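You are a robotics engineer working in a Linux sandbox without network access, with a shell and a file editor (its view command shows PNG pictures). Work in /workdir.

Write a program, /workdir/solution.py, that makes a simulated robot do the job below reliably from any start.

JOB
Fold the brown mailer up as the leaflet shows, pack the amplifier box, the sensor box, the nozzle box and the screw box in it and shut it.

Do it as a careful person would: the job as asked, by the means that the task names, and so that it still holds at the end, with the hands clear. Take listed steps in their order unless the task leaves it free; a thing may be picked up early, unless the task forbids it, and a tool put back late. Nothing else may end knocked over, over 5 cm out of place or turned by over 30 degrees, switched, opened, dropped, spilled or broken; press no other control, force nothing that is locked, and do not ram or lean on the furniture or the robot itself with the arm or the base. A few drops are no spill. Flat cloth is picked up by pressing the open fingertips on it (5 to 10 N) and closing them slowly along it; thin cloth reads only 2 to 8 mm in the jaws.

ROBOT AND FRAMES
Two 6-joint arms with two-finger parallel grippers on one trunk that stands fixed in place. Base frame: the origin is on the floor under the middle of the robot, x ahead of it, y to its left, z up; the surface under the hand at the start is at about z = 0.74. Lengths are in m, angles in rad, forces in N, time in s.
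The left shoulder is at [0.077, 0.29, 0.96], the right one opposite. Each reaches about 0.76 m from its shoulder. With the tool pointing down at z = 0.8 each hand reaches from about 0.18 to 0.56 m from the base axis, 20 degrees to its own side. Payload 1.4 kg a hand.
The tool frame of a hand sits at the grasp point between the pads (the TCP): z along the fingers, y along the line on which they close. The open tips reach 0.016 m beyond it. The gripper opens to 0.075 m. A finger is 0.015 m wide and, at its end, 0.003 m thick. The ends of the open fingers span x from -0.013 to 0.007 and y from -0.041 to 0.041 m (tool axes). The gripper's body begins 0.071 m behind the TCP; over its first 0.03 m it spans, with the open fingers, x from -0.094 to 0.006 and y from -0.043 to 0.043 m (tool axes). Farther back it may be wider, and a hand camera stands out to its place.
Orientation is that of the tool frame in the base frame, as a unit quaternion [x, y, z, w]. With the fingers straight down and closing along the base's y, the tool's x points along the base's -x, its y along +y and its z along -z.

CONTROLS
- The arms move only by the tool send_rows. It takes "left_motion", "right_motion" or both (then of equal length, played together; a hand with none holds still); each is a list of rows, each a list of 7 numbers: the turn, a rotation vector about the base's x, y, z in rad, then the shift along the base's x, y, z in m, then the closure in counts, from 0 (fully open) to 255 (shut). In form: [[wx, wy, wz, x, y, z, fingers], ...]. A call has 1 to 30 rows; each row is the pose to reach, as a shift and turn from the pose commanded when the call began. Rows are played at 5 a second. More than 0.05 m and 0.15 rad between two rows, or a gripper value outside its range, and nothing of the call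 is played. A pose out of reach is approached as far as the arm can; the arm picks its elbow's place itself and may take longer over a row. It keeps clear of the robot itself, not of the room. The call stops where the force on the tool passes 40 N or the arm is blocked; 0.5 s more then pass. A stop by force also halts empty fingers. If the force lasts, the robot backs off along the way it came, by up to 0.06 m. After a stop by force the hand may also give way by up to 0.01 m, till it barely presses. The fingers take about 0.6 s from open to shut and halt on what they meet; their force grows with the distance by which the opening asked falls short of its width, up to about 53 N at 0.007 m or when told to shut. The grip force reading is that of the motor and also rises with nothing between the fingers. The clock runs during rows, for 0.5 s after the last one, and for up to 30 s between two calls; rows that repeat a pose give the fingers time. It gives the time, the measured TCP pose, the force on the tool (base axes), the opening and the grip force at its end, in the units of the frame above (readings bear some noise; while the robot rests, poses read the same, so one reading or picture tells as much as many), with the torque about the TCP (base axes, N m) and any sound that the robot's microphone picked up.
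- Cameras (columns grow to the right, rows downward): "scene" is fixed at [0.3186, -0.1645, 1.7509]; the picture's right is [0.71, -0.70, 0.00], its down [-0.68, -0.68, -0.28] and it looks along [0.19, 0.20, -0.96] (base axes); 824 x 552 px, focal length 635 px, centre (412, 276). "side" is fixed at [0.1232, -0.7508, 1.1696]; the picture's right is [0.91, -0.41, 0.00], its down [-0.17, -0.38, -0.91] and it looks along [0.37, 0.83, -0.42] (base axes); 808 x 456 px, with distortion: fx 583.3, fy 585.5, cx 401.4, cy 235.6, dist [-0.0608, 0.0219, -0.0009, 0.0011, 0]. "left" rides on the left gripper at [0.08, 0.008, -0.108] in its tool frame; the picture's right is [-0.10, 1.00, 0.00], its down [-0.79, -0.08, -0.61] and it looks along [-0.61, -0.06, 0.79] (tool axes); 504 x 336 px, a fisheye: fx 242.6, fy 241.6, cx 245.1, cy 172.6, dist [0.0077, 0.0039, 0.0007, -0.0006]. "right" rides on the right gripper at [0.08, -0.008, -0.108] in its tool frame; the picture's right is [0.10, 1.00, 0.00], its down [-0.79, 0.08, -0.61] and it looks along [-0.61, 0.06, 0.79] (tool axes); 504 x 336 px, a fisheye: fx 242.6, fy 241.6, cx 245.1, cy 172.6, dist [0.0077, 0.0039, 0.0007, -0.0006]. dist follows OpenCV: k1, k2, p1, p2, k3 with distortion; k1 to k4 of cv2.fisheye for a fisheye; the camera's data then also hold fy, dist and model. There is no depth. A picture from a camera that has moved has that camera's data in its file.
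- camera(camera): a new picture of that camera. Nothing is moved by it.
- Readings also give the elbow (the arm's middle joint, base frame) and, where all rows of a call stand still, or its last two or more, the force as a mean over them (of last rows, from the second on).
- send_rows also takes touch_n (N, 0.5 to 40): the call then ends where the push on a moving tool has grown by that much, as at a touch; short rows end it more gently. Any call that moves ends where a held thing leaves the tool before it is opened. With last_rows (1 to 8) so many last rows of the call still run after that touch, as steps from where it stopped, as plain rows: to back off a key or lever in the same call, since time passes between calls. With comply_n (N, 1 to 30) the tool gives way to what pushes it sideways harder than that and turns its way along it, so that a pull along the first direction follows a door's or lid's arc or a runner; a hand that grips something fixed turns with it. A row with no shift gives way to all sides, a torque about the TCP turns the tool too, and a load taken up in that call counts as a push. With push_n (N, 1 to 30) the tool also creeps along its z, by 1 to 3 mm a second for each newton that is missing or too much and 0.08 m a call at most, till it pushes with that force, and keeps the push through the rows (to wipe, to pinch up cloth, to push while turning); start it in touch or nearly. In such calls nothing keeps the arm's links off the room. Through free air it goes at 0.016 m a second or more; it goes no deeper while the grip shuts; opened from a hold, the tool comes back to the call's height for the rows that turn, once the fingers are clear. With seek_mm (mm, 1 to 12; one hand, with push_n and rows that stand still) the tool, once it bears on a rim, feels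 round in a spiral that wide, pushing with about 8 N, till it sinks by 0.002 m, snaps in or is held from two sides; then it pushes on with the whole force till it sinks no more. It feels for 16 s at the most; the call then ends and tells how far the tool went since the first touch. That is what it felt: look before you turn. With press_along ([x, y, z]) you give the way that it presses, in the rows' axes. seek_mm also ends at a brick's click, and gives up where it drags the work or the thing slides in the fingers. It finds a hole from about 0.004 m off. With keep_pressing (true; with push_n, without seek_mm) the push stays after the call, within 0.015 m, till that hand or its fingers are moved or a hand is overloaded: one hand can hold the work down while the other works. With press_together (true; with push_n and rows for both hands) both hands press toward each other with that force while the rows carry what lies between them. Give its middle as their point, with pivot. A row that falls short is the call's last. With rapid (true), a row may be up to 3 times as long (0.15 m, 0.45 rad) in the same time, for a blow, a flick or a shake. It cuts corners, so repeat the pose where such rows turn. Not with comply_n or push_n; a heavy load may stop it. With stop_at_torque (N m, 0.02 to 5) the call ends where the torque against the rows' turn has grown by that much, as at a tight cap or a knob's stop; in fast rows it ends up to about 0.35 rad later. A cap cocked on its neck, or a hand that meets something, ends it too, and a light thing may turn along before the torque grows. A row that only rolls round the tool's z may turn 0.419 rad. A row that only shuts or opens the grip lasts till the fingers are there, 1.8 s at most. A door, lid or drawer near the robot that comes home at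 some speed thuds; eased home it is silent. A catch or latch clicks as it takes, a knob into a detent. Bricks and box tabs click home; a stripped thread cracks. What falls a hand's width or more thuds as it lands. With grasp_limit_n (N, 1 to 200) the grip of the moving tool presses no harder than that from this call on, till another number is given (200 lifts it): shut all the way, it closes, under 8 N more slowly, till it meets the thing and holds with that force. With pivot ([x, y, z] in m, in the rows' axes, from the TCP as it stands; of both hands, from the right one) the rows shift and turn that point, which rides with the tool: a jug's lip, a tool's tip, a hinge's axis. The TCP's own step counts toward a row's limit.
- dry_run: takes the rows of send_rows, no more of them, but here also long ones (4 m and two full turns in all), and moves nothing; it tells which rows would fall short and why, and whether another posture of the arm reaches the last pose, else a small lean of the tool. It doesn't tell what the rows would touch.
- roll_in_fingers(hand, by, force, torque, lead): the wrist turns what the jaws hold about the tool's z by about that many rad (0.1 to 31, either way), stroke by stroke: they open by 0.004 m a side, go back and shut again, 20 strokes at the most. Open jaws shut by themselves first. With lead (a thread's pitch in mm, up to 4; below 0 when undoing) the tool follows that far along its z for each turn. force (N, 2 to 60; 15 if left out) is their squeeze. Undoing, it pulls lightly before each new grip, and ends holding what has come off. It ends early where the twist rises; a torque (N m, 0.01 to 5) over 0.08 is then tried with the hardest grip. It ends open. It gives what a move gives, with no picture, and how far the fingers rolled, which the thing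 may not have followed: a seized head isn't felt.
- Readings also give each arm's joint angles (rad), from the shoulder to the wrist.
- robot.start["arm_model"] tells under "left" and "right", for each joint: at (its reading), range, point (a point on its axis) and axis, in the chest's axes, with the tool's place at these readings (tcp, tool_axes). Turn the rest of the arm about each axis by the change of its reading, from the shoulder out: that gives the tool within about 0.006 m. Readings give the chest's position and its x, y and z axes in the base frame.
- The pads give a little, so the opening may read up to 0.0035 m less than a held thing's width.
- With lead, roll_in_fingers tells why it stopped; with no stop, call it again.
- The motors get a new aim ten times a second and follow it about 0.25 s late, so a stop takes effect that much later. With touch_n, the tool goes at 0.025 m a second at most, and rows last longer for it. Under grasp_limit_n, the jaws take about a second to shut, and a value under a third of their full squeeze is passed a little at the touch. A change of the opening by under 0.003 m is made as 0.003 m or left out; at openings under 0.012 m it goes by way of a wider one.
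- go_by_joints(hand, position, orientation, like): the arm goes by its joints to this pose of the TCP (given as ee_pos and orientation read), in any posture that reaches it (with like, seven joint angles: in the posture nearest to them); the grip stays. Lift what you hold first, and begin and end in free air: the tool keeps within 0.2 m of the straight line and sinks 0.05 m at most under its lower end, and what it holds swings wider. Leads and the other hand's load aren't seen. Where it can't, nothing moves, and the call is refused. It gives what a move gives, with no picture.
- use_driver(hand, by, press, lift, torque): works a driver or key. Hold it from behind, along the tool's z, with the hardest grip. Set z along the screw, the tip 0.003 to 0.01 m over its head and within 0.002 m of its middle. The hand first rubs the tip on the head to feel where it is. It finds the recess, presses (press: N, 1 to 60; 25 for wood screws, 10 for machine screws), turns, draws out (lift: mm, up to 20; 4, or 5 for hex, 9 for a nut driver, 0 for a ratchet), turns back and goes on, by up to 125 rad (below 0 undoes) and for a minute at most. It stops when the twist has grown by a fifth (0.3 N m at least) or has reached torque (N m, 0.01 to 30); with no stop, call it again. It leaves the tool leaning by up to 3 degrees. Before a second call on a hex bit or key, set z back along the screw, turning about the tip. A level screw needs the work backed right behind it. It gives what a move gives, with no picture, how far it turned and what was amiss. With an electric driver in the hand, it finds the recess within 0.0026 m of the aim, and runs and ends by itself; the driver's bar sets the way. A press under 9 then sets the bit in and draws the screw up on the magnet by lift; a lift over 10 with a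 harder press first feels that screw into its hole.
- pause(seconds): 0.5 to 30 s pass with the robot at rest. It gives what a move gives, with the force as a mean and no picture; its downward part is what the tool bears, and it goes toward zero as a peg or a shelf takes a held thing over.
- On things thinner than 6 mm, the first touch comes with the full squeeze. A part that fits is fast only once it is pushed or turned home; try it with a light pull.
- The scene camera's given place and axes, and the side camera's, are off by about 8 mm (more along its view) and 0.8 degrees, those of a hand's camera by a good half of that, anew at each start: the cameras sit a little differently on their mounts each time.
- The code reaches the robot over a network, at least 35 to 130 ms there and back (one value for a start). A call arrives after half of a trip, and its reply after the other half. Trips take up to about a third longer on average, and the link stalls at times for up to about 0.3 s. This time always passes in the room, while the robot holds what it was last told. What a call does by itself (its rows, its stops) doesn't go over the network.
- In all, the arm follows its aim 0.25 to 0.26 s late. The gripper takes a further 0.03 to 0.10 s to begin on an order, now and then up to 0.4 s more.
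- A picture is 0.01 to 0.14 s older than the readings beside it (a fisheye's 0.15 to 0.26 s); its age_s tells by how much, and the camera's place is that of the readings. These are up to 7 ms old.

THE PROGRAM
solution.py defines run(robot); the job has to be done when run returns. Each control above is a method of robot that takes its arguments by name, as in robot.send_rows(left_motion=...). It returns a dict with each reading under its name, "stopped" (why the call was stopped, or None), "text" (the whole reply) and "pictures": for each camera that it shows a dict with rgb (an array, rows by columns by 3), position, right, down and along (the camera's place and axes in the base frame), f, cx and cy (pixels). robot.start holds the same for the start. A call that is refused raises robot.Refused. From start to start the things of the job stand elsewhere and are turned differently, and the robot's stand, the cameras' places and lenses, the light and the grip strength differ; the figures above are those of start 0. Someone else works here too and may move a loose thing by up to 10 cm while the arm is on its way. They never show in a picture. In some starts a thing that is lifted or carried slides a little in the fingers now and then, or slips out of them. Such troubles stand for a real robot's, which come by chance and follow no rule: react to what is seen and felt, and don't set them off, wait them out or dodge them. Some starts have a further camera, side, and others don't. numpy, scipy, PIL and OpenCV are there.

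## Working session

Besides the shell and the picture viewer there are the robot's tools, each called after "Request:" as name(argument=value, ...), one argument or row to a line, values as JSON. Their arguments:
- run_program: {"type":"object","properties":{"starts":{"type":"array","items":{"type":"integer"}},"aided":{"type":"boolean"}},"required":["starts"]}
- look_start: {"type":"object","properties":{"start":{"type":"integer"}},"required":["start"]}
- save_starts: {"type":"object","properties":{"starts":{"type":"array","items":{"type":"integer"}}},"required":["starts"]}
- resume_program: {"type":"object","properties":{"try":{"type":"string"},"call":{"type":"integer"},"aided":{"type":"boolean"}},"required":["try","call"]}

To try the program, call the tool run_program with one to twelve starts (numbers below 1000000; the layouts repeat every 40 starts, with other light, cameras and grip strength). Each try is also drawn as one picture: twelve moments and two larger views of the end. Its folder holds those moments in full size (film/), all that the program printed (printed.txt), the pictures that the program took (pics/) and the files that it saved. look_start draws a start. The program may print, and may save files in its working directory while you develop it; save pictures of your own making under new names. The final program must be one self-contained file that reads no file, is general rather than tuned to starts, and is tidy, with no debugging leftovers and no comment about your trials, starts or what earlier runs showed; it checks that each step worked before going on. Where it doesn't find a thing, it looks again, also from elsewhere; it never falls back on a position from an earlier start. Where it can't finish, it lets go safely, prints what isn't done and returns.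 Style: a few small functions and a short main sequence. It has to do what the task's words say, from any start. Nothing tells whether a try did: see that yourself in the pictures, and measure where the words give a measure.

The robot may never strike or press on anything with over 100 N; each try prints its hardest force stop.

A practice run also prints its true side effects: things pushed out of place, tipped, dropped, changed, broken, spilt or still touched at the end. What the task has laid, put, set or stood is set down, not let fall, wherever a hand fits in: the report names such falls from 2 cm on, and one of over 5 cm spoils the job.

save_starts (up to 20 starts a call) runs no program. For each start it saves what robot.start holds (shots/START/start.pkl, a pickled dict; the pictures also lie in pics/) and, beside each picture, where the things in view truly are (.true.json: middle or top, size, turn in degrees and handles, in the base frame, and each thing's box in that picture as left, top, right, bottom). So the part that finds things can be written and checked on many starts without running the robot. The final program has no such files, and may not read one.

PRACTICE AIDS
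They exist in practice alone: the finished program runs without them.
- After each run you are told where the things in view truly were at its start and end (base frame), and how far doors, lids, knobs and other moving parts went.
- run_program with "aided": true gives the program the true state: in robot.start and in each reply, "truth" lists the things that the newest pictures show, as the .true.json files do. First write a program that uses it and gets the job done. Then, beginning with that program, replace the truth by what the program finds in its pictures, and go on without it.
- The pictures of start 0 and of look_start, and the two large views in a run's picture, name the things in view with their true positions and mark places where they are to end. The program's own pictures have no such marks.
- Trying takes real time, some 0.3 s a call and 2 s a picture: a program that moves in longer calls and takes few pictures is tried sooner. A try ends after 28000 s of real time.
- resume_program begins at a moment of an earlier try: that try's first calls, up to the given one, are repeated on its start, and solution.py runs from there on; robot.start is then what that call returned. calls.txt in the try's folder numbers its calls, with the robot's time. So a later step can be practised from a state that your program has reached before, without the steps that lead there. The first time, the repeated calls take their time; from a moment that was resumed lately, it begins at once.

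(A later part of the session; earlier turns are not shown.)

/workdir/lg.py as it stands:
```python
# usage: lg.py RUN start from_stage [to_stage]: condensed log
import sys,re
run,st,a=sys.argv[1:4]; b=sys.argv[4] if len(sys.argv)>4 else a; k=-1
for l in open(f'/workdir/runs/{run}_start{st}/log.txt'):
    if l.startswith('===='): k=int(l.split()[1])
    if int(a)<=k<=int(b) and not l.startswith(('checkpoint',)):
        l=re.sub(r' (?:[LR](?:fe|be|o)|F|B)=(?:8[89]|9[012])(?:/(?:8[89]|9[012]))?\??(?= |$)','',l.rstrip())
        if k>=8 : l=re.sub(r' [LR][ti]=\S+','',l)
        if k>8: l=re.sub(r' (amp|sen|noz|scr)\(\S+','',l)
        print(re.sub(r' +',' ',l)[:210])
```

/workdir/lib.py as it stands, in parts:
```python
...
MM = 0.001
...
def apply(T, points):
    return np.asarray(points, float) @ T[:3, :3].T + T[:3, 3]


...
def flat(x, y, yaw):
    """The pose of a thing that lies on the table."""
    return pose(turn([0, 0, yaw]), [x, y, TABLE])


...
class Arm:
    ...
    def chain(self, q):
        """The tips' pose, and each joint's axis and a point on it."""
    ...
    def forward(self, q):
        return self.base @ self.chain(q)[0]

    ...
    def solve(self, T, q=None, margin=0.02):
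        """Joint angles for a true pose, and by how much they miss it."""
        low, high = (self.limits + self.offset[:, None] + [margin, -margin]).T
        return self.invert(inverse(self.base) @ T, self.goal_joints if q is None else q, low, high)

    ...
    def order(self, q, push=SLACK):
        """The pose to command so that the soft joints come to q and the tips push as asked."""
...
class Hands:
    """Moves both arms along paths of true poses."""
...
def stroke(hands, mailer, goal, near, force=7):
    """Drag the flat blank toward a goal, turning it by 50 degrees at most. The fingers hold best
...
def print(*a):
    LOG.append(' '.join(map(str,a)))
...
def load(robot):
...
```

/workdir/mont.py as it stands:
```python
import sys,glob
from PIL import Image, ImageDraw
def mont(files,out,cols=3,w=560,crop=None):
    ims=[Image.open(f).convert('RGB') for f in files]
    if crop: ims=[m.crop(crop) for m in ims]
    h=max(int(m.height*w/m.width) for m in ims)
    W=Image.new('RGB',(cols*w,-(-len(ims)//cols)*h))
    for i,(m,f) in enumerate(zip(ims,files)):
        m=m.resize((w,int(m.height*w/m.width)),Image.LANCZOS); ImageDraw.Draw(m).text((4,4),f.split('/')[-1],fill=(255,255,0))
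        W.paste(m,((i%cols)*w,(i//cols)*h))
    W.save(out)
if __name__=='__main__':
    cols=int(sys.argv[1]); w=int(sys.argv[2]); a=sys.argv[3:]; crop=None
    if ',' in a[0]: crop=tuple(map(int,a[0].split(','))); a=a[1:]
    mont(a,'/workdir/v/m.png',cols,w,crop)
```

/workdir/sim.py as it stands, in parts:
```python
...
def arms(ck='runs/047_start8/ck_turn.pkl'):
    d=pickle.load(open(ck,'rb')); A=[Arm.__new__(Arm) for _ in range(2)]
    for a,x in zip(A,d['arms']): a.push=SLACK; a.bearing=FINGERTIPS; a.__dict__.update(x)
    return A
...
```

```bash
cd /workdir; python3 lg.py 091 4 6 | head -32; python3 lg.py 091 11 6 | head -30;  python3 lg.py 091 3 6 7 | grep -v TXT
```

```text
==== 6 roll_right t 555 real 831
[223] lifted: Rt=14 Ri=8 Ro=11 Rbe=86? Rw=1? lid=-26 flap=-2? | ([0.399, -0.004, 0.741], 0.0, 0)
 left tip [-1.6 28.5 3.6] goal [ 3.4 28. 4. ] F [-1.2 5.7 21.2] w 39.6 g 0.1 rot 0.3
[226] tucked: Rt=73 Ri=20 Rw=1? lid=-26? flap=-2? | ([0.399, -0.004, 0.741], 0.0, 0)
 left tip [-1.2 28.4 3.4] goal [ 3.4 28. 4. ] F [-1.9 4.3 20.1] w 39.6 g 0.0 rot 0.3
 right tip [ -1.8 -89. 57.3] goal [ 4.9 -85.8 40. ] F [-7.9 -4.3 24.6] w 42.0 g 0.1 rot 1.6
 STOP 227 send_rows stopped in row 4 (right hand): the force on the tool passed its limit at 42
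[229] pinched: Rt=79 Ri=14 Ro=83 Rw=1? lid=-26? flap=-2? | ([0.401, -0.004, 0.741], 0.0, 0)
 left tip [-1.7 28.7 3.2] goal [ 1.4 28. 4. ] F [-2.1 5.5 22.3] w 40.0 g 0.2 rot 0.3
 STOP 230 send_rows stopped in row 3 (right hand): the force on the tool passed its limit at 40
[231] pressed 15: Rt=80 Ri=16 Ro=80 Rw=1? lid=-26? flap=-2? | ([0.404, -0.004, 0.741], 2.0, 0)
 left tip [ 1.1 24.1 7.1] goal [-0.6 28. 4. ] F [ 1.1 0.3 -0.5] w 40.0 g 0.1 rot 1.5
 STOP 232 send_rows stopped in row 5 (right hand): the force on the tool passed its limit at 40
[233] pressed 11: Rt=80 Ri=17 Ro=79 Rw=1? lid=-26? flap=-2? | ([0.409, -0.003, 0.741], 5.0, 0)
 left tip [ 0.5 22.9 7.3] goal [-4.2 27.5 4. ] F [1.2 0.4 0.1] w 40.0 g 0.0 rot 1.9
[235] pressed 7: Rt=80 Ri=21 Ro=78 B=87 Rw=1 lid=-26 flap=-2? | ([0.409, -0.003, 0.741], 5.0, 0)
 left tip [-2. 26.5 3.4] goal [-4.2 27.5 4. ] F [-0.7 4.7 20.8] w 40.0 g 0.0 rot 1.0
 right tip [ 62. -73. 59.2] goal [ 29.2 -89.3 15. ] F [-3.3 -0.5 16.5] w 0.4 g 0.0 rot 11.1
[237] pressed 15: Rt=80 Ri=22 Ro=79 B=87 Rw=1 lid=-26 flap=-2? | ([0.409, -0.003, 0.741], 5.0, 0)
 left tip [-1.9 26.5 3.3] goal [-4.2 27.5 4. ] F [-0.7 4.8 20.7] w 40.0 g 0.1 rot 1.0
 right tip [ 60.6 -73.9 55.7] goal [ 29.2 -89.3 15. ] F [-5.6 -0.5 22.9] w 0.4 g 0.1 rot 10.7
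 STOP 238 send_rows stopped in row 5 (right hand): the arm was blocked (hand on something outsi
[239] pressed 23: Rt=77 Ri=16 Ro=77 B=86 Rw=1 lid=-26 flap=-2? | ([0.41, -0.003, 0.741], 6.0, 0)
 left tip [ 1. 21.3 7.4] goal [-4.8 27.6 4. ] F [-1.3 5. 21.2] w 40.0 g 0.0 rot 2.1
[245] SEE q0.94 [403.5 -5.3] -0.0 err [4.5 0.7] 0.0 B=84/82? lid=-28/-26? Rbe=90/82? Ro=44/44? Rt=90/44? Ri=90/8?
Traceback (most recent call last):
 File "solution.py", line 1777, in run
 m=STEPS[k](H,eye,m)
 File "solution.py", line 1608, in roll_right
 return roll_side(hands, eye, mailer, hands.right, {})
 File "solution.py", line 1603, in roll_side
 raise Failed(f"the {arm.name} wall has not clicked in")
==== 6 roll_right t 575 real 887
[236] lifted: Ro=11 Rt=12 Ri=5 Rbe=86? lid=-24 | ([0.408, 0.004, 0.741], -1.0, 0)
 left tip [-1.6 25. 2.3] goal [ 1.8 26. 4. ] F [-1.1 4.5 21.5] w 39.8 g 0.0 rot 0.7
[239] tucked: Rt=77 Ri=16 lid=-24? | ([0.408, 0.004, 0.741], -1.0, 0)
 left tip [-1.2 24.9 2.1] goal [ 1.8 26. 4. ] F [-0.3 4. 20.1] w 39.8 g 0.0 rot 0.5
 right tip [ -3.9 -90.8 55.3] goal [ 3.8 -87.7 40. ] F [-11.1 -8. 20.9] w 42.1 g 0.0 rot 1.6
 STOP 240 send_rows stopped in row 3 (left hand): the force on the tool passed its limit at 40
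[242] pinched: Ro=84 Rt=79 Ri=11 lid=-24? | ([0.405, 0.002, 0.741], -2.0, 0)
 left tip [ 1.9 27. 2.1] goal [ 4.3 28.2 4. ] F [ 1.3 5. 22.8] w 40.0 g 0.0 rot 0.2
 STOP 243 send_rows stopped in row 4 (right hand): the force on the tool passed its limit at 40
[244] pressed 15: Ro=79 Rt=79 Ri=12 lid=-24? | ([0.407, 0.006, 0.741], -1.0, 0)
 left tip [ 5.2 18.5 6.9] goal [ 2.9 24.1 4. ] F [ 1.3 0.1 -0.1] w 40.0 g 0.1 rot 2.0
[246] pressed 11: Ro=77 Rt=78 Ri=26 Rbe=87 B=80 lid=-25 | ([0.409, 0.005, 0.741], 0.0, 0)
 left tip [ 1.3 22.8 1.6] goal [ 1.3 25. 4. ] F [-0.1 4.2 21. ] w 39.8 g 0.1 rot 0.5
 right tip [ 62.2 -68.4 49. ] goal [ 43.3 -89. 15. ] F [-9.6 -2. 25.2] w 0.0 g 0.0 rot 8.8
[248] pressed 19: Ro=77 Rt=77 Ri=26 Rbe=87 B=79 lid=-25 | ([0.409, 0.005, 0.741], 0.0, 0)
 left tip [ 1.4 22.7 1.6] goal [ 1.3 25. 4. ] F [-0.7 4. 21.1] w 39.8 g 0.1 rot 0.5
 right tip [ 59.1 -68.6 43.3] goal [ 43.3 -89. 15. ] F [-10.9 -2. 31.1] w 0.0 g 0.1 rot 8.7
[250] pressed 22: Ro=78 Rt=77 Ri=27 Rbe=87 B=79 lid=-25 | ([0.409, 0.005, 0.741], 0.0, 0)
 left tip [ 1.5 22.6 1.6] goal [ 1.3 25. 4. ] F [-0.7 4.3 21. ] w 39.8 g 0.1 rot 0.5
 right tip [ 58.5 -68.7 41.9] goal [ 43.3 -89. 15. ] F [-10.9 -1.4 32.4] w 0.0 g 0.1 rot 8.8
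[252] pressed 24: Ro=78 Rt=76 Ri=27 Rbe=87 B=79 lid=-25 | ([0.409, 0.005, 0.741], 0.0, 0)
 left tip [ 1.6 22.4 1.7] goal [ 1.3 25. 4. ] F [-0.6 4.4 21.1] w 39.8 g 0.1 rot 0.5
 right tip [ 58.4 -68.3 41.5] goal [ 43.3 -89. 15. ] F [-10.6 -1.9 33.2] w 0.0 g 0.1 rot 9.1
[258] SEE q0.91 [405.6 2. ] -2.6 err [ 2.6 -2. ] 0.4 F=97/92? B=80/79? lid=-25/-25? Rfe=40/90? Rbe=45/83? Ro=90/47? Rt=90/45? Ri=90/13?
Traceback (most recent call last):
 File "solution.py", line 1777, in run
 m=STEPS[k](H,eye,m)
 File "solution.py", line 1608, in roll_right
 return roll_side(hands, eye, mailer, hands.right, {})
==== 6 roll_right t 538 real 811
[219] lifted: Ri=5 Rt=13 Ro=12 Rbe=86? lid=-22 Lbe=84 flap=-1? | ([0.399, -0.003, 0.741], -2.0, 0)
 left tip [-1.5 24.1 1.4] goal [ 2.7 26.6 4. ] F [-1.3 3.2 19.9] w 40.0 g 0.0 rot 0.6
[222] tucked: Ri=62 Rt=98 lid=-22? Lbe=84 flap=-1? | ([0.399, -0.003, 0.741], -2.0, 0)
 left tip [-1.5 23.9 1.4] goal [ 2.7 26.6 4. ] F [-0.5 3.6 20.3] w 40.0 g 0.1 rot 0.6
 right tip [ -3.1 -100.3 29.9] goal [ 6.1 -87.2 40. ] F [-3.6 -0.4 3.5] w 42.8 g 1.1 rot 3.1
[225] pinched: Ri=107 Rt=74 lid=-22? Lbe=84 flap=-1? | ([0.4, -0.003, 0.741], -1.0, 0)
 left tip [-1.6 23.8 1.4] goal [ 2.2 26.5 4. ] F [ 0.4 3.6 19.3] w 40.0 g 0.0 rot 0.5
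[227] pressed 15: Ri=99 Rt=81 lid=-22? Lbe=84 flap=-1? | ([0.4, -0.003, 0.741], -1.0, 0)
 left tip [-1.6 23.7 1.3] goal [ 2.2 26.5 4. ] F [ 0.3 3.1 19.2] w 40.0 g 0.0 rot 0.5
 right tip [ 46.1 -89.9 13.4] goal [ 45.5 -87. 15. ] F [-0. 0.4 13.6] w 9.4 g 9.0 rot 1.1
[231] SEE q0.97 [400. -4.] -1.3 err [ 1. -1.] -0.3 lid=-24/-22? Lbe=90/84? Rt=90/85? Ri=90/94?
==== 7 roll_left t 616 real 937
[240] lifted: Ri=94 Rt=85 lid=-22? Li=5 Lt=12 Lo=13 Lbe=84? flap=-1? | ([0.399, -0.003, 0.741], -1.0, 0)
 right tip [ -3.1 -25.8 0.8] goal [ 0.9 -25. 4. ] F [-0. -3.9 19.5] w 40.0 g 0.1 rot 0.3
[243] tucked: Ri=94 Rt=85? lid=-22? Li=62 Lt=98 flap=-1? | ([0.399, -0.003, 0.741], -1.0, 0)
 left tip [-8.6 99. 30.1] goal [ 1.4 88.8 40. ] F [-4.3 0.9 3.6] w 42.5 g 1.1 rot 2.9
 right tip [ -3.1 -25.5 0.9] goal [ 0.9 -25. 4. ] F [ 0.5 -2. 19.9] w 40.0 g 0.1 rot 0.3
[246] pinched: Ri=94 Rt=85? lid=-22? Li=106 Lt=74 flap=-1? | ([0.399, -0.002, 0.741], -1.0, 0)
 right tip [ -3. -26.2 0.8] goal [ 0.9 -26. 4. ] F [ 0.4 -3.9 19.4] w 40.0 g 0.0 rot 0.2
[248] pressed 15: Ri=94 Rt=85? lid=-22? Li=98 Lt=82 flap=-1? | ([0.399, -0.002, 0.741], -1.0, 0)
 left tip [43. 87.9 13.2] goal [43.4 87.8 15. ] F [-0.8 -1.3 16.7] w 9.4 g 8.5 rot 0.9
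 right tip [ -2.8 -26.1 0.7] goal [ 0.9 -26. 4. ] F [ 0.6 -3.9 19.1] w 40.0 g 0.0 rot 0.2
[252] SEE q0.96 [400. -4.] -0.5 err [ 2. -2.] 1.5 lid=-22/-22? Lt=90/88? Rt=90/85? Li=90/91? Ri=90/94?
```

```bash
cd /workdir; grep -h 'tucked\|lifted: .*Ro' runs/091_start4/log.txt runs/091_start11/log.txt | cut -c1-200; grep -h 'SEE' runs/091_start4/log.txt | tail -3 | cut -c1-220; grep -h 'SEE' runs/091_start11/log.txt | tail -3 | cut -c1-220; python3 mont.py 2 700 runs/091_start4/s225_right.jpg runs/091_start11/s238_right.jpg runs/091_start4/s222_right.jpg runs/091_start3/s221_right.jpg
```

```text
[223] lifted: Rfe=92? Lfe=92 Lbe=89 Rt=14 Ri=8 Ro=11 F=92 Rbe=86? B=92 Rw=1? lid=-26 flap=-2? | ([0.399, -0.004, 0.741], 0.0, 0)
[226] tucked: Rfe=92 Lfe=92 Lbe=89 Rt=73 Ri=20 Ro=89 F=92 Rbe=89 B=91 Rw=1? lid=-26? flap=-2? | ([0.399, -0.004, 0.741], 0.0, 0)
[236] lifted: Rfe=90? Lfe=92 F=92 Ro=11 Rt=12 Ri=5 Lbe=89 Rbe=86? B=91 lid=-24 | ([0.408, 0.004, 0.741], -1.0, 0)
[239] tucked: Rfe=90 Lfe=92 F=92 Ro=89 Rt=77 Ri=16 Lbe=89 Rbe=89 B=91 lid=-24? | ([0.408, 0.004, 0.741], -1.0, 0)
[193] SEE q0.96 [402.7  -0. ] 0.8 err [ 2.7 -0. ] -0.2 F=82/81? B=82/81? lid=-26/-26? Lfe=90/92? Rfe=-45/-44? Lbe=90/89? Rbe=-46/-44?
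[208] SEE q0.96 [402.7  -0. ] 0.8 err [3.7 1. ] -0.2 F=82/81? B=79/80? lid=-24/-26? Lfe=90/92? Rfe=90/92? Lbe=89/89? Rbe=90/86?
[245] SEE q0.94 [403.5  -5.3] -0.0 err [4.5 0.7] 0.0 F=90/92? B=84/82? lid=-28/-26? Lfe=90/92? Rfe=90/92? Lbe=91/89? Rbe=90/82? Ro=44/44? Rt=90/44? Ri=90/8?
[206] SEE q0.96 [411.6   6. ] 0.0 err [ 1.6 -1. ] 0.0 F=81/81? B=80/81? lid=-22/-24? Lfe=90/92? Rfe=-42/-41? Lbe=90/89? Rbe=-47/-45?
[221] SEE q0.96 [410.3   6. ] 0.0 err [1.3 0. ] 0.0 F=81/80? B=78/79? lid=-23/-24? Lfe=90/92? Rfe=90/90? Lbe=90/89? Rbe=90/86?
[258] SEE q0.91 [405.6   2. ] -2.6 err [ 2.6 -2. ] 0.4 F=97/92? B=80/79? lid=-25/-25? Lfe=90/92? Rfe=40/90? Lbe=89/89? Rbe=45/83? Ro=90/47? Rt=90/45? Ri=90/13?
```

View /workdir/v/m.png

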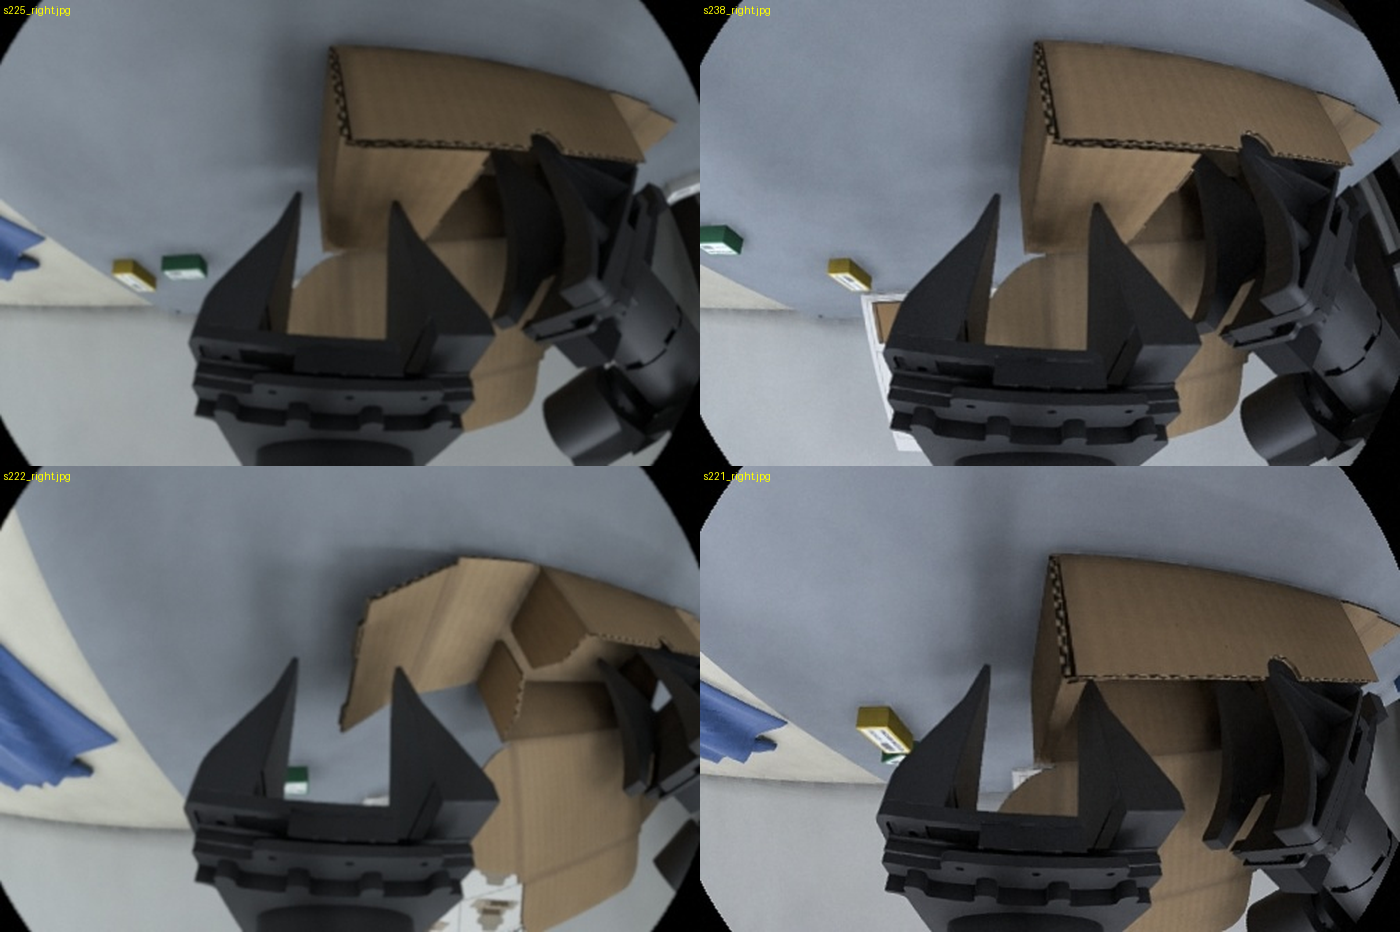

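```bash
cd /workdir; cat > t9.py <<'EOF'
import glob,re,sys
for f in sorted(sum([glob.glob(f'runs/{r}_start*/log.txt') for r in sys.argv[1:]],[])):
    k=-1
    for l in open(f):
        if l.startswith('===='): k=int(l.split()[1])
        if k in(6,7) and ('tucked' in l or 'lifted' in l):
            s='R' if k==6 else 'L'; d=dict(re.findall(r'(\w+)=(-?\d+\??)',l))
            print(f[5:-8],s,l.split()[1],' '.join(f"{n}={d.get(n if n in 'FB' else s+n,'0')}" for n in ('F','B','fe','be','o','t','i')),end='\n' if 'tucked' in l else ' || ')
EOF
python3 t9.py 085 089 090 091 | sed 's/|| [^ ]* [RL]/||/'
```

```text
085_start0 R lifted: F=92 B=91 fe=93? be=85? o=10 t=6 i=18 || tucked: F=91 B=90 fe=89 be=89 o=89 t=98 i=62
085_start0 L lifted: F=88 B=90 fe=92? be=87? o=13 t=5 i=17 || tucked: F=88 B=90? fe=90 be=90 o=90 t=22 i=135
085_start1 R lifted: F=92 B=92 fe=92? be=88? o=10 t=17 i=8 || tucked: F=91 B=91 fe=89 be=89 o=89 t=70 i=94
085_start1 L lifted: F=91 B=91 fe=91? be=89? o=10 t=17 i=5 || tucked: F=91 B=91? fe=89 be=89 o=89 t=98 i=63
085_start4 R lifted: F=92 B=92 fe=91? be=88? o=11 t=4 i=19 || tucked: F=92 B=92 fe=90 be=90 o=90 t=21 i=136
085_start5 R lifted: F=92 B=91 fe=92? be=86? o=11 t=7 i=14 || tucked: F=91 B=91 fe=89 be=89 o=89 t=82 i=80
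085_start5 L lifted: F=91 B=90 fe=91? be=88? o=13 t=11 i=7 || tucked: F=91 B=90? fe=89 be=89 o=89 t=97 i=64
085_start6 R lifted: F=92 B=92 fe=89? be=87? o=10 t=15 i=8 || tucked: F=91 B=91 fe=89 be=89 o=89 t=67 i=96
085_start8 R lifted: F=92 B=91 fe=90? be=86? o=11 t=11 i=7 || tucked: F=91 B=91 fe=90 be=90 o=90 t=99 i=56
085_start8 L lifted: F=88 B=90 fe=89? be=88? o=13 t=8 i=8 || tucked: F=88? B=90? fe=89 be=89 o=89 t=87 i=74
089_start6 R lifted: F=92 B=92 fe=89? be=87? o=10 t=16 i=6 || tucked: F=92 B=92 fe=92 be=92 o=90 t=64 i=22
090_start6 R lifted: F=92 B=92 fe=89? be=87? o=10 t=16 i=6 || tucked: F=91 B=91 fe=89 be=89 o=89 t=98 i=52
091_start11 R lifted: F=92 B=91 fe=90? be=86? o=11 t=12 i=5 || tucked: F=92 B=91 fe=90 be=89 o=89 t=77 i=16
091_start3 R lifted: F=90 B=91 fe=91? be=86? o=12 t=13 i=5 || tucked: F=90 B=91 fe=89 be=89 o=89 t=98 i=62
091_start3 L lifted: F=88 B=90 fe=88? be=84? o=13 t=12 i=5 || tucked: F=88 B=90? fe=89 be=89 o=89 t=98 i=62
091_start4 R lifted: F=92 B=92 fe=92? be=86? o=11 t=14 i=8 || tucked: F=92 B=91 fe=92 be=89 o=89 t=73 i=20
091_start6 R lifted: F=89 B=91 fe=90? be=86? o=8 t=16 i=6 || tucked: F=89 B=91 fe=89 be=89 o=89 t=98 i=61
091_start6 L lifted: F=88 B=90 fe=89? be=87? o=13 t=14 i=10 || tucked: F=88? B=90? fe=89 be=89 o=89 t=98 i=62
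```

```bash
cd /workdir; python3 lg.py 091 2 0 1 | grep -v '^ box' | head -40; python3 lg.py 091 10 0 | grep -v 'box amp\|box noz\|box sen' | head -40
```

```text
==== 0 make_room t 69 real 133
park amplifier left [638.1 264.7]
 hand sees amplifier 0.63 [-2. 2.]
park sensor left [638.1 184.7]
 hand sees sensor 0.84 [1. 1.]
park screw right [ 618.1 -375.3]
 hand sees screw 0.86 [0. 3.]
[118] SEE q0.99 [ 478.7 -106.6] -22.2 err [-0.3 -1.6] -0.2
==== 1 lay_sideways t 189 real 296
 TXT 121 ['left hand out of reach, approached as far as the arm can: row 3 (row 3: the arm would meet the other arm; short by 0.009 m and 0.0 rad)']
[125] SEE q0.99 [462.3 66.9] -54.8 err [-1.7 -2.1] 0.2
[130] SEE q0.99 [459.6 92.1] -59.9 err [-1.4 -0.9] 0.1
[135] SEE q0.98 [456.9 95.4] -61.6 err [-2.1 -2.6] 0.4
[140] SEE q0.99 [457.5 98.1] -63.7 err [-1.5 -0.9] 0.3
[145] SEE q0.99 [457.3 98.7] -65.2 err [-0.7 -1.3] 0.8
[150] SEE q0.99 [458.1 99. ] -66.5 err [-0.9 -1. ] 0.5
[155] SEE q0.99 [456.5 99.4] -67.4 err [-1.5 -1.6] 0.6
[160] SEE q0.99 [457.4 100.2] -68.4 err [-0.6 -1.8] 0.6
[165] SEE q0.99 [456.7 99. ] -69.1 err [-1.3 -2. ] 0.9
[170] SEE q0.99 [456.5 99.2] -70.0 err [-1.5 -0.8] 1.0
Traceback (most recent call last):
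 File "solution.py", line 1777, in run
 m=STEPS[k](H,eye,m)
 File "solution.py", line 1549, in lay_sideways
 raise Failed("the blank could not be turned")
<run_path>.Failed: the blank could not be turned

==== 0 make_room t 75 real 214
 box screw 0.81 [ 668.5 -313. ]
park amplifier left [609.5 367. ]
 hand sees amplifier 0.66 [-1. 2.]
 box screw 0.81 [ 668.5 -313. ]
park amplifier left [609.5 367. ]
 hand sees amplifier 0.75 [0. 2.]
 box screw 0.81 [ 668.5 -313. ]
park sensor left [489.5 367. ]
 hand sees sensor 0.85 [-1. -1.]
 box screw 0.81 [ 668.5 -313. ]
park screw right [ 609.5 -313. ]
 hand sees screw 0.76 [24. -3.]
 box screw 0.80 [ 668.5 -313. ]
park screw right [ 609.5 -313. ]
 hand sees screw 0.76 [30. -5.]
 box screw 0.81 [ 668.5 -313. ]
park screw right [ 609.5 -313. ]
 hand sees screw 0.78 [21. -2.]
 box screw 0.80 [ 668.5 -313. ]
park screw right [ 609.5 -313. ]
 hand sees screw 0.81 [17. -1.]
 box screw 0.81 [ 668.5 -313. ]
park screw right [ 609.5 -313. ]
 hand sees screw 0.75 [25. -4.]
 box screw 0.81 [ 668.5 -313. ]
park screw right [ 609.5 -313. ]
 hand sees screw 0.75 [24. -5.]
 box screw 0.81 [ 668.5 -313. ]
park screw right [ 609.5 -313. ]
 hand sees screw 0.76 [20. -5.]
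 box screw 0.81 [ 668.5 -313. ]
park screw right [ 609.5 -313. ]
 hand sees screw 0.76 [26. -3.]
 box screw 0.81 [ 668.5 -313. ]
park screw right [ 609.5 -313. ]
 hand sees screw 0.78 [18. -1.]
Traceback (most recent call last):
 File "solution.py", line 1777, in run
 m=STEPS[k](H,eye,m)
```

```bash
cd /workdir; ls runs/091_start10/pics | tail -8; ls runs/091_start2/pics | tail -14 | head -5; python3 mont.py 2 700 $(ls runs/091_start10/pics/*right.png | tail -1) $(ls runs/091_start10/pics/*scene.png | tail -1)  $(ls runs/091_start2/pics/*scene.png | tail -11 | head -1) $(ls runs/091_start2/pics/*scene.png | tail -9 | head -1); tail -7 runs/091_start10/calls.txt | cut -c1-200
```

```text
180_scene.json
180_scene.png
182_right.json
182_right.png
186_scene.json
186_scene.png
188_right.json
188_right.png
167_scene.json
167_scene.png
173_scene.json
173_scene.png
179_scene.json
156 325.0 s send_rows
157 329.5 s send_rows
158 329.6 s camera
159 341.3 s send_rows
160 341.4 s camera
161 343.2 s send_rows
162 347.8 s send_rows
```

View /workdir/v/m.png

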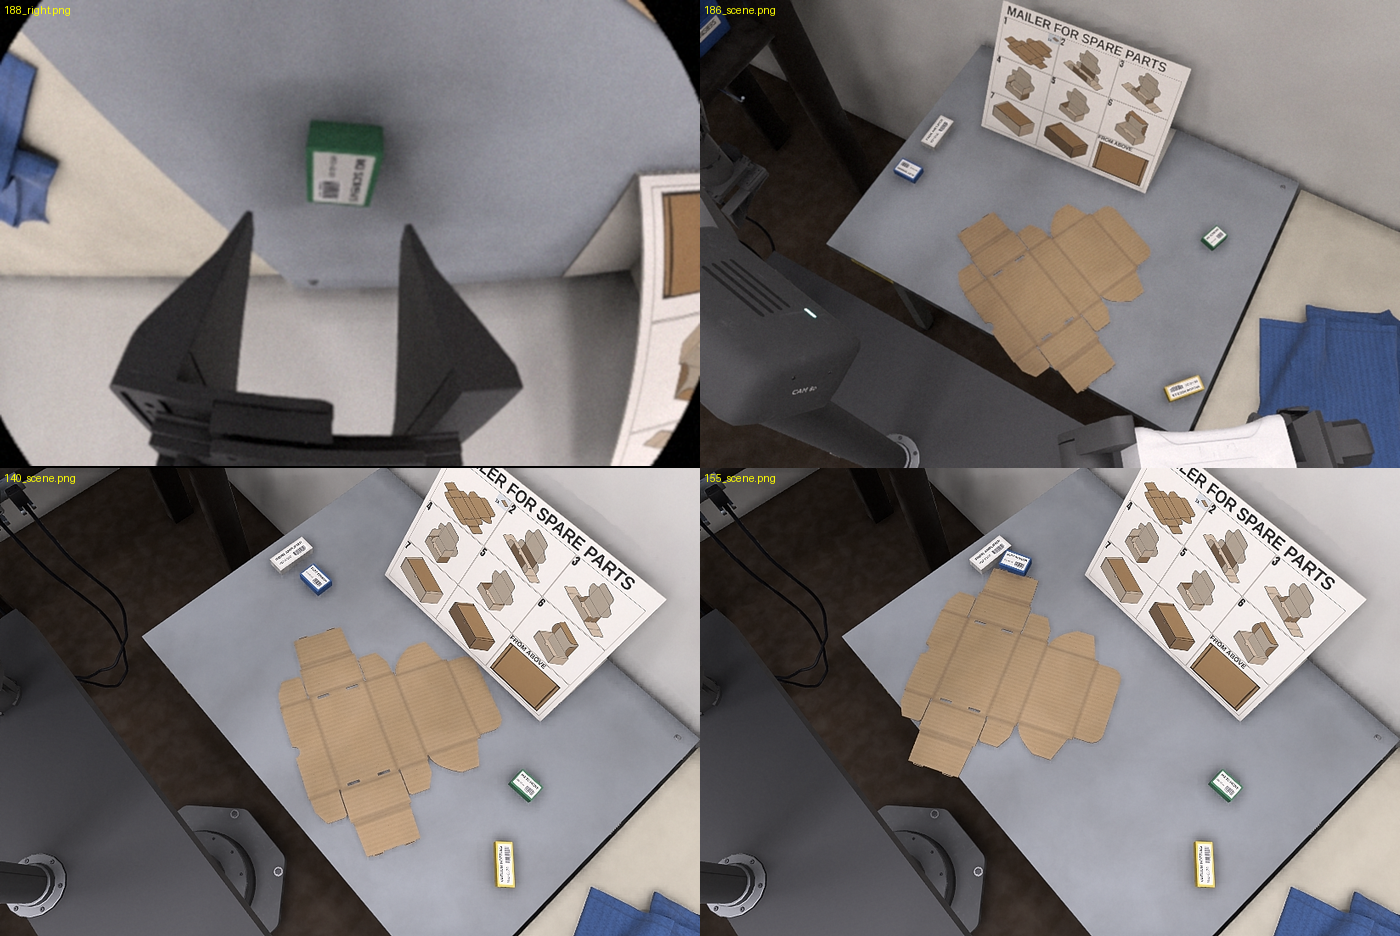

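```bash
cd /workdir; cat > t8.py <<'EOF'
from refit import *
import lib
print=say
H,X=None,None
d=pickle.load(open('runs/091_start2/ck_1.pkl','rb')); e=d['extra']['eye']; print(e['places'][0][:2,3]/MM, e['table'][0]/MM)
def fake(hands,points,places,force):
    for a,p in points.items(): print(' ',a.name,p/MM,[apply(pl,np.r_[p,0])[:2]/MM for pl in (places[0],places[-1])])
lib.drag=fake
class H: both=sim.arms('runs/091_start2/ck_1.pkl') if 'sim' in globals() else None
import sim; H.both=sim.arms('runs/091_start2/ck_1.pkl')
for x,y,a in ((478.7,-106.6,-22.2),(462.3,66.9,-54.8),(459.6,92.1,-59.9),(457,99,-66)):
    print(x,y,a); lib.stroke(H,flat(x*MM,y*MM,np.radians(a)),e['places'][0],e['table'][0][0]+.02)
EOF
python3 t8.py; grep -A40 '==== 1' runs/091_start{0,3,4,6,9,11}/log.txt | grep 'SEE\|====' | awk '/==== 2/{p=0} /==== 1 /{p=1} p' | cut -c10-75 | sed 's/log.txt.//'; ls runs/091_start2/film
```

```text
[440.  60.] [ 298.1 -530.3]
478.7 -106.6 -22.2
  left [-83. 115.] [array([445.3,  31.2]), array([534.3, 130.4])]
  right [  83. -115.] [array([ 512.1, -244.4]), array([366. , -97.9])]
462.3 66.9 -54.8
  left [-83. 115.] [array([508.4, 201. ]), array([555., 143.])]
  right [240. -50.] [array([ 559.8, -158. ]), array([ 390., -180.])]
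459.6 92.1 -59.9
  left [-83. 115.] [array([517.5, 221.6]), array([555., 143.])]
  right [240. -50.] [array([ 536.7, -140.6]), array([ 390., -180.])]
457 99 -66
  left [-83. 115.] [array([528.3, 221.6]), array([555., 143.])]
  right [240. -50.] [array([ 508.9, -140.6]), array([ 390., -180.])]
start0/==== 1 lay_sideways t 198 real 363
start0/[135] SEE q0.98 [435.5 -31.5] 43.2 err [ 1.5 -2.5] 
start0/[140] SEE q0.98 [439.8 -55. ] 84.1 err [ 0.8 -3. ] 
start0/[144] SEE q0.98 [445.9 -58.6] 90.0 err [ 0.9 -3.6] 
start3/==== 1 lay_sideways t 159 real 295
start3/[115] SEE q0.98 [392.7  56.9] -47.2 err [ 1.7 -1.1]
start3/[120] SEE q0.98 [400.   61.5] -76.5 err [ 1.  -0.5]
start3/[124] SEE q0.98 [424.9  62. ] -87.0 err [-0.1 -0. ]
start4/==== 1 lay_sideways t 189 real 307
start4/[123] SEE q0.96 [410.  -1.] 56.6 err [3. 1.] -0.4
start4/[128] SEE q0.96 [437.5 -54. ] 85.7 err [3.5 1. ] -0
start6/==== 1 lay_sideways t 197 real 340
start6/[135] SEE q0.96 [470.5  40.4] -130.2 err [-0.5  2.4
start6/[140] SEE q0.96 [446.8  59.7] -96.3 err [-0.2  1.7]
start6/[144] SEE q0.96 [441.6  61.1] -89.8 err [-0.4  2.1]
start9/==== 1 lay_sideways t 168 real 327
start9/[124] SEE q0.96 [450.9  48. ] -71.7 err [ 0.9 -0. ]
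start9/[128] SEE q0.96 [445.8  54.2] -88.5 err [ 1.8 -0.8]
start11/==== 1 lay_sideways t 196 real 360
start11/[132] SEE q0.97 [445.1 -71.9] 45.2 err [3.1 0.1] 0
start11/[137] SEE q0.97 [444.5 -56.4] 80.2 err [ 2.5 -0.4]
start11/[141] SEE q0.97 [442.1 -56.8] 89.0 err [ 1.1 -0.8]
00_0s.png
01_19s.png
02_51s.png
03_69s.png
04_123s.png
05_154s.png
06_208s.png
07_242s.png
08_309s.png
09_355s.png
10_424s.png
11_424s.png
```

```bash
cd /workdir; python3 mont.py 2 700 runs/091_start2/film/0[6-9]*.png; sed -n '118,137p' runs/091_start2/calls.txt | tr '\n' ';'
```

```text
118 194.2 s camera;119 201.0 s send_rows;120 207.9 s send_rows;121 209.3 s send_rows;122 216.4 s send_rows;123 218.1 s send_rows;124 218.8 s go_by_joints;125 218.9 s camera;126 226.7 s send_rows;127 233.7 s send_rows;128 234.7 s send_rows;129 241.8 s send_rows;130 241.8 s camera;131 249.4 s send_rows;132 256.2 s send_rows;133 257.4 s send_rows;134 264.4 s send_rows;135 264.5 s camera;136 272.2 s send_rows;137 279.0 s send_rows;
```

View /workdir/v/m.png

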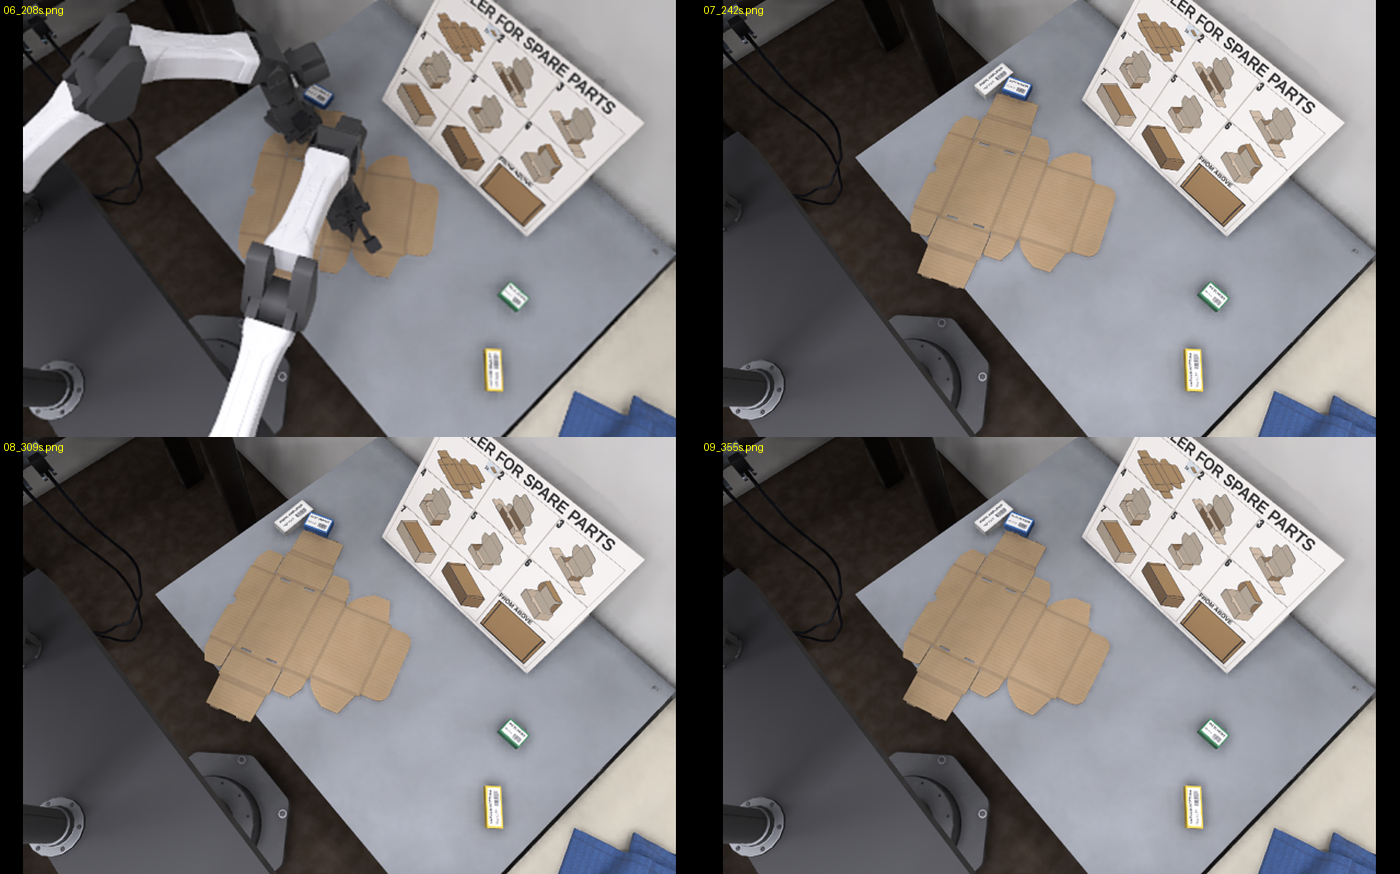

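```bash
cd /workdir; cat > t8.py <<'EOF'
from refit import *
import sim
print=say
A=sim.arms('runs/091_start2/ck_1.pkl')
for L in pickle.load(open('runs/091_start2/looks.pkl','rb'))[:4]:
    print(L['n'],[(a.forward(q+a.offset)[:3,3]/MM,np.degrees(q)) for a,q in zip(A,L['joints'])])
for a in A: print(np.degrees(a.goal_joints), np.degrees(a.limits).T)
# simulate the stroke's joints
import lib
d=pickle.load(open('runs/091_start2/ck_1.pkl','rb')); e=d['extra']['eye']
class R:
    def send_rows(s,**k): raise Exception
H=Hands.__new__(Hands); H.left,H.right=H.both=A
def play(steps,**k):
    for arm,st in steps.items():
        for i,(T,o,f) in enumerate(st):
            q,e=arm.solve(T); arm.order(q,f); arm.goal=T; arm.opening=o
            if i%4==0 or i==len(st)-1: print(arm.name,i,T[:3,3]/MM,np.degrees(q),'%.1f'%(e/MM))
H.play=play; A[0].lost=A[1].lost=False
lib.stroke(H,flat(.4787,-.1066,np.radians(-22.2)),e['places'][0],e['table'][0][0]+.02)
EOF
python3 t8.py | grep -v '^left'
```

```text
118 [(array([163.4, 503.3, 952.5]), array([-51.5,  -3.8, 110.6,  74.9,  91.1, -54.1])), (array([ 325.6, -768.9,  918.2]), array([-54.3,  60. ,  26.7,  75.1, 100.5, -36.8]))]
125 [(array([160.9, 499.8, 952.1]), array([-51.5,  -4.1, 111. ,  75.5,  90.9, -54.4])), (array([ 325.2, -766.1,  927.2]), array([-54. ,  57.7,  29.3,  74.1, 101.2, -35.7]))]
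130 [(array([160.1, 497.7, 947.9]), array([-51.1,  -4. , 112. ,  74.8,  91.3, -54.1])), (array([ 327.9, -773.7,  934.5]), array([-54.2,  63.1,  17.2,  79.5, 101.2, -36.2]))]
135 [(array([159.3, 499.9, 947.4]), array([-51.7,  -4. , 112.1,  74.5,  91.1, -54.5])), (array([ 327.1, -768.9,  926.4]), array([-54.1,  59.7,  25.5,  75.7, 100.8, -36. ]))]
[-51.8  -3.5 112.   72.2  90.5 -51.8] [[-148.  -88.    2.  -88.    2. -118.]
 [ 173.  118.  175.   88.  178.  118.]]
[-53.2  71.4   3.2  86.7 103.5 -36.7] [[-148.  -88.    2.  -88.    2. -118.]
 [ 173.  118.  175.   88.  178.  118.]]
right 0 [ 183.5 -483.   940.9] [-46.7  73.6   3.2  86.7 100.4 -37.3] 324.6
right 4 [ 277.4 -414.8  904.7] [-22.1  80.3   3.2  86.7  90.9 -36.2] 292.2
right 8 [ 371.3 -346.7  868.4] [ -4.8  83.5   3.2  86.7  87.8 -31.7] 217.8
right 12 [ 465.1 -278.5  832.1] [  4.6  84.6   3.2  86.7  80.2 -50. ] 129.9
right 14 [ 512.1 -244.4  814. ] [  7.2  85.2   3.2  86.7  75.6 -64.8] 85.2
right 0 [ 512.1 -244.4  800. ] [  7.2  86.8   3.2  86.7  75.5 -65.9] 81.2
right 4 [ 512.1 -244.4  755. ] [  6.9  91.8   3.2  86.7  74.8 -70.2] 66.5
right 8 [ 512.1 -244.4  744. ] [  6.7  93.    3.2  86.7  74.5 -71.4] 62.6
right 12 [ 487.  -227.3  744. ] [  9.9  93.9   3.2  86.7  76.  -65.6] 79.9
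right 16 [ 453.2 -199.6  744. ] [ 15.1  95.2   3.2  86.7  77.9 -58. ] 100.3
right 20 [ 420.  -166.9  744. ] [ 21.5  96.3   3.2  86.7  79.5 -50.8] 115.7
right 24 [ 388.2 -129.4  744. ] [ 28.7  97.    3.2  86.7  80.6 -44.2] 124.2
right 28 [366.  -97.9 744. ] [ 34.5  97.1   3.2  86.7  81.1 -39.9] 124.6
right 32 [366.  -97.9 758. ] [ 34.6  95.4   3.2  86.7  81.3 -38.9] 130.4
right 36 [366.  -97.9 814. ] [ 34.6  88.2   3.2  86.7  81.6 -35.6] 151.2
```

```bash
cd /workdir; cat > t8.py <<'EOF'
from refit import *
import sim
print=say
a=sim.arms('runs/091_start2/ck_1.pkl')[1]
for e in range(0,50,4):
    q=a.home.copy(); q[2]=np.radians(e); T,ax,pt=a.chain(q); 
    d=pt[3]-pt[1]; d-=ax[1]*(d@ax[1]); print(e,'%.1f'%(np.linalg.norm(d)/MM),end='; ')
print(); print(a.points/MM); print(a.axes.round(2).tolist()); print(np.degrees(a.home))
EOF
python3 t8.py
```

```text
0 512.6; 4 514.4; 8 515.7; 12 516.3; 16 516.2; 20 515.5; 24 514.3; 28 512.3; 32 509.8; 36 506.6; 40 502.8; 44 498.5; 48 493.5; 
[[  60.  -300.   919. ]
 [  79.9 -298.5  959.9]
 [ 105.4 -296.6 1222.7]
 [ 355.1 -278.1 1191.9]
 [ 395.2 -275.2 1118.3]
 [ 356.1 -277.7 1082.6]]
[[0.0, 0.0, 1.0], [-0.07, 1.0, 0.0], [-0.07, 1.0, 0.0], [-0.07, 1.0, 0.0], [-1.0, -0.07, -0.01], [0.01, 0.01, -1.0]]
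[  4.2   5.6 105.2  68.7  89.3   4.1]
```

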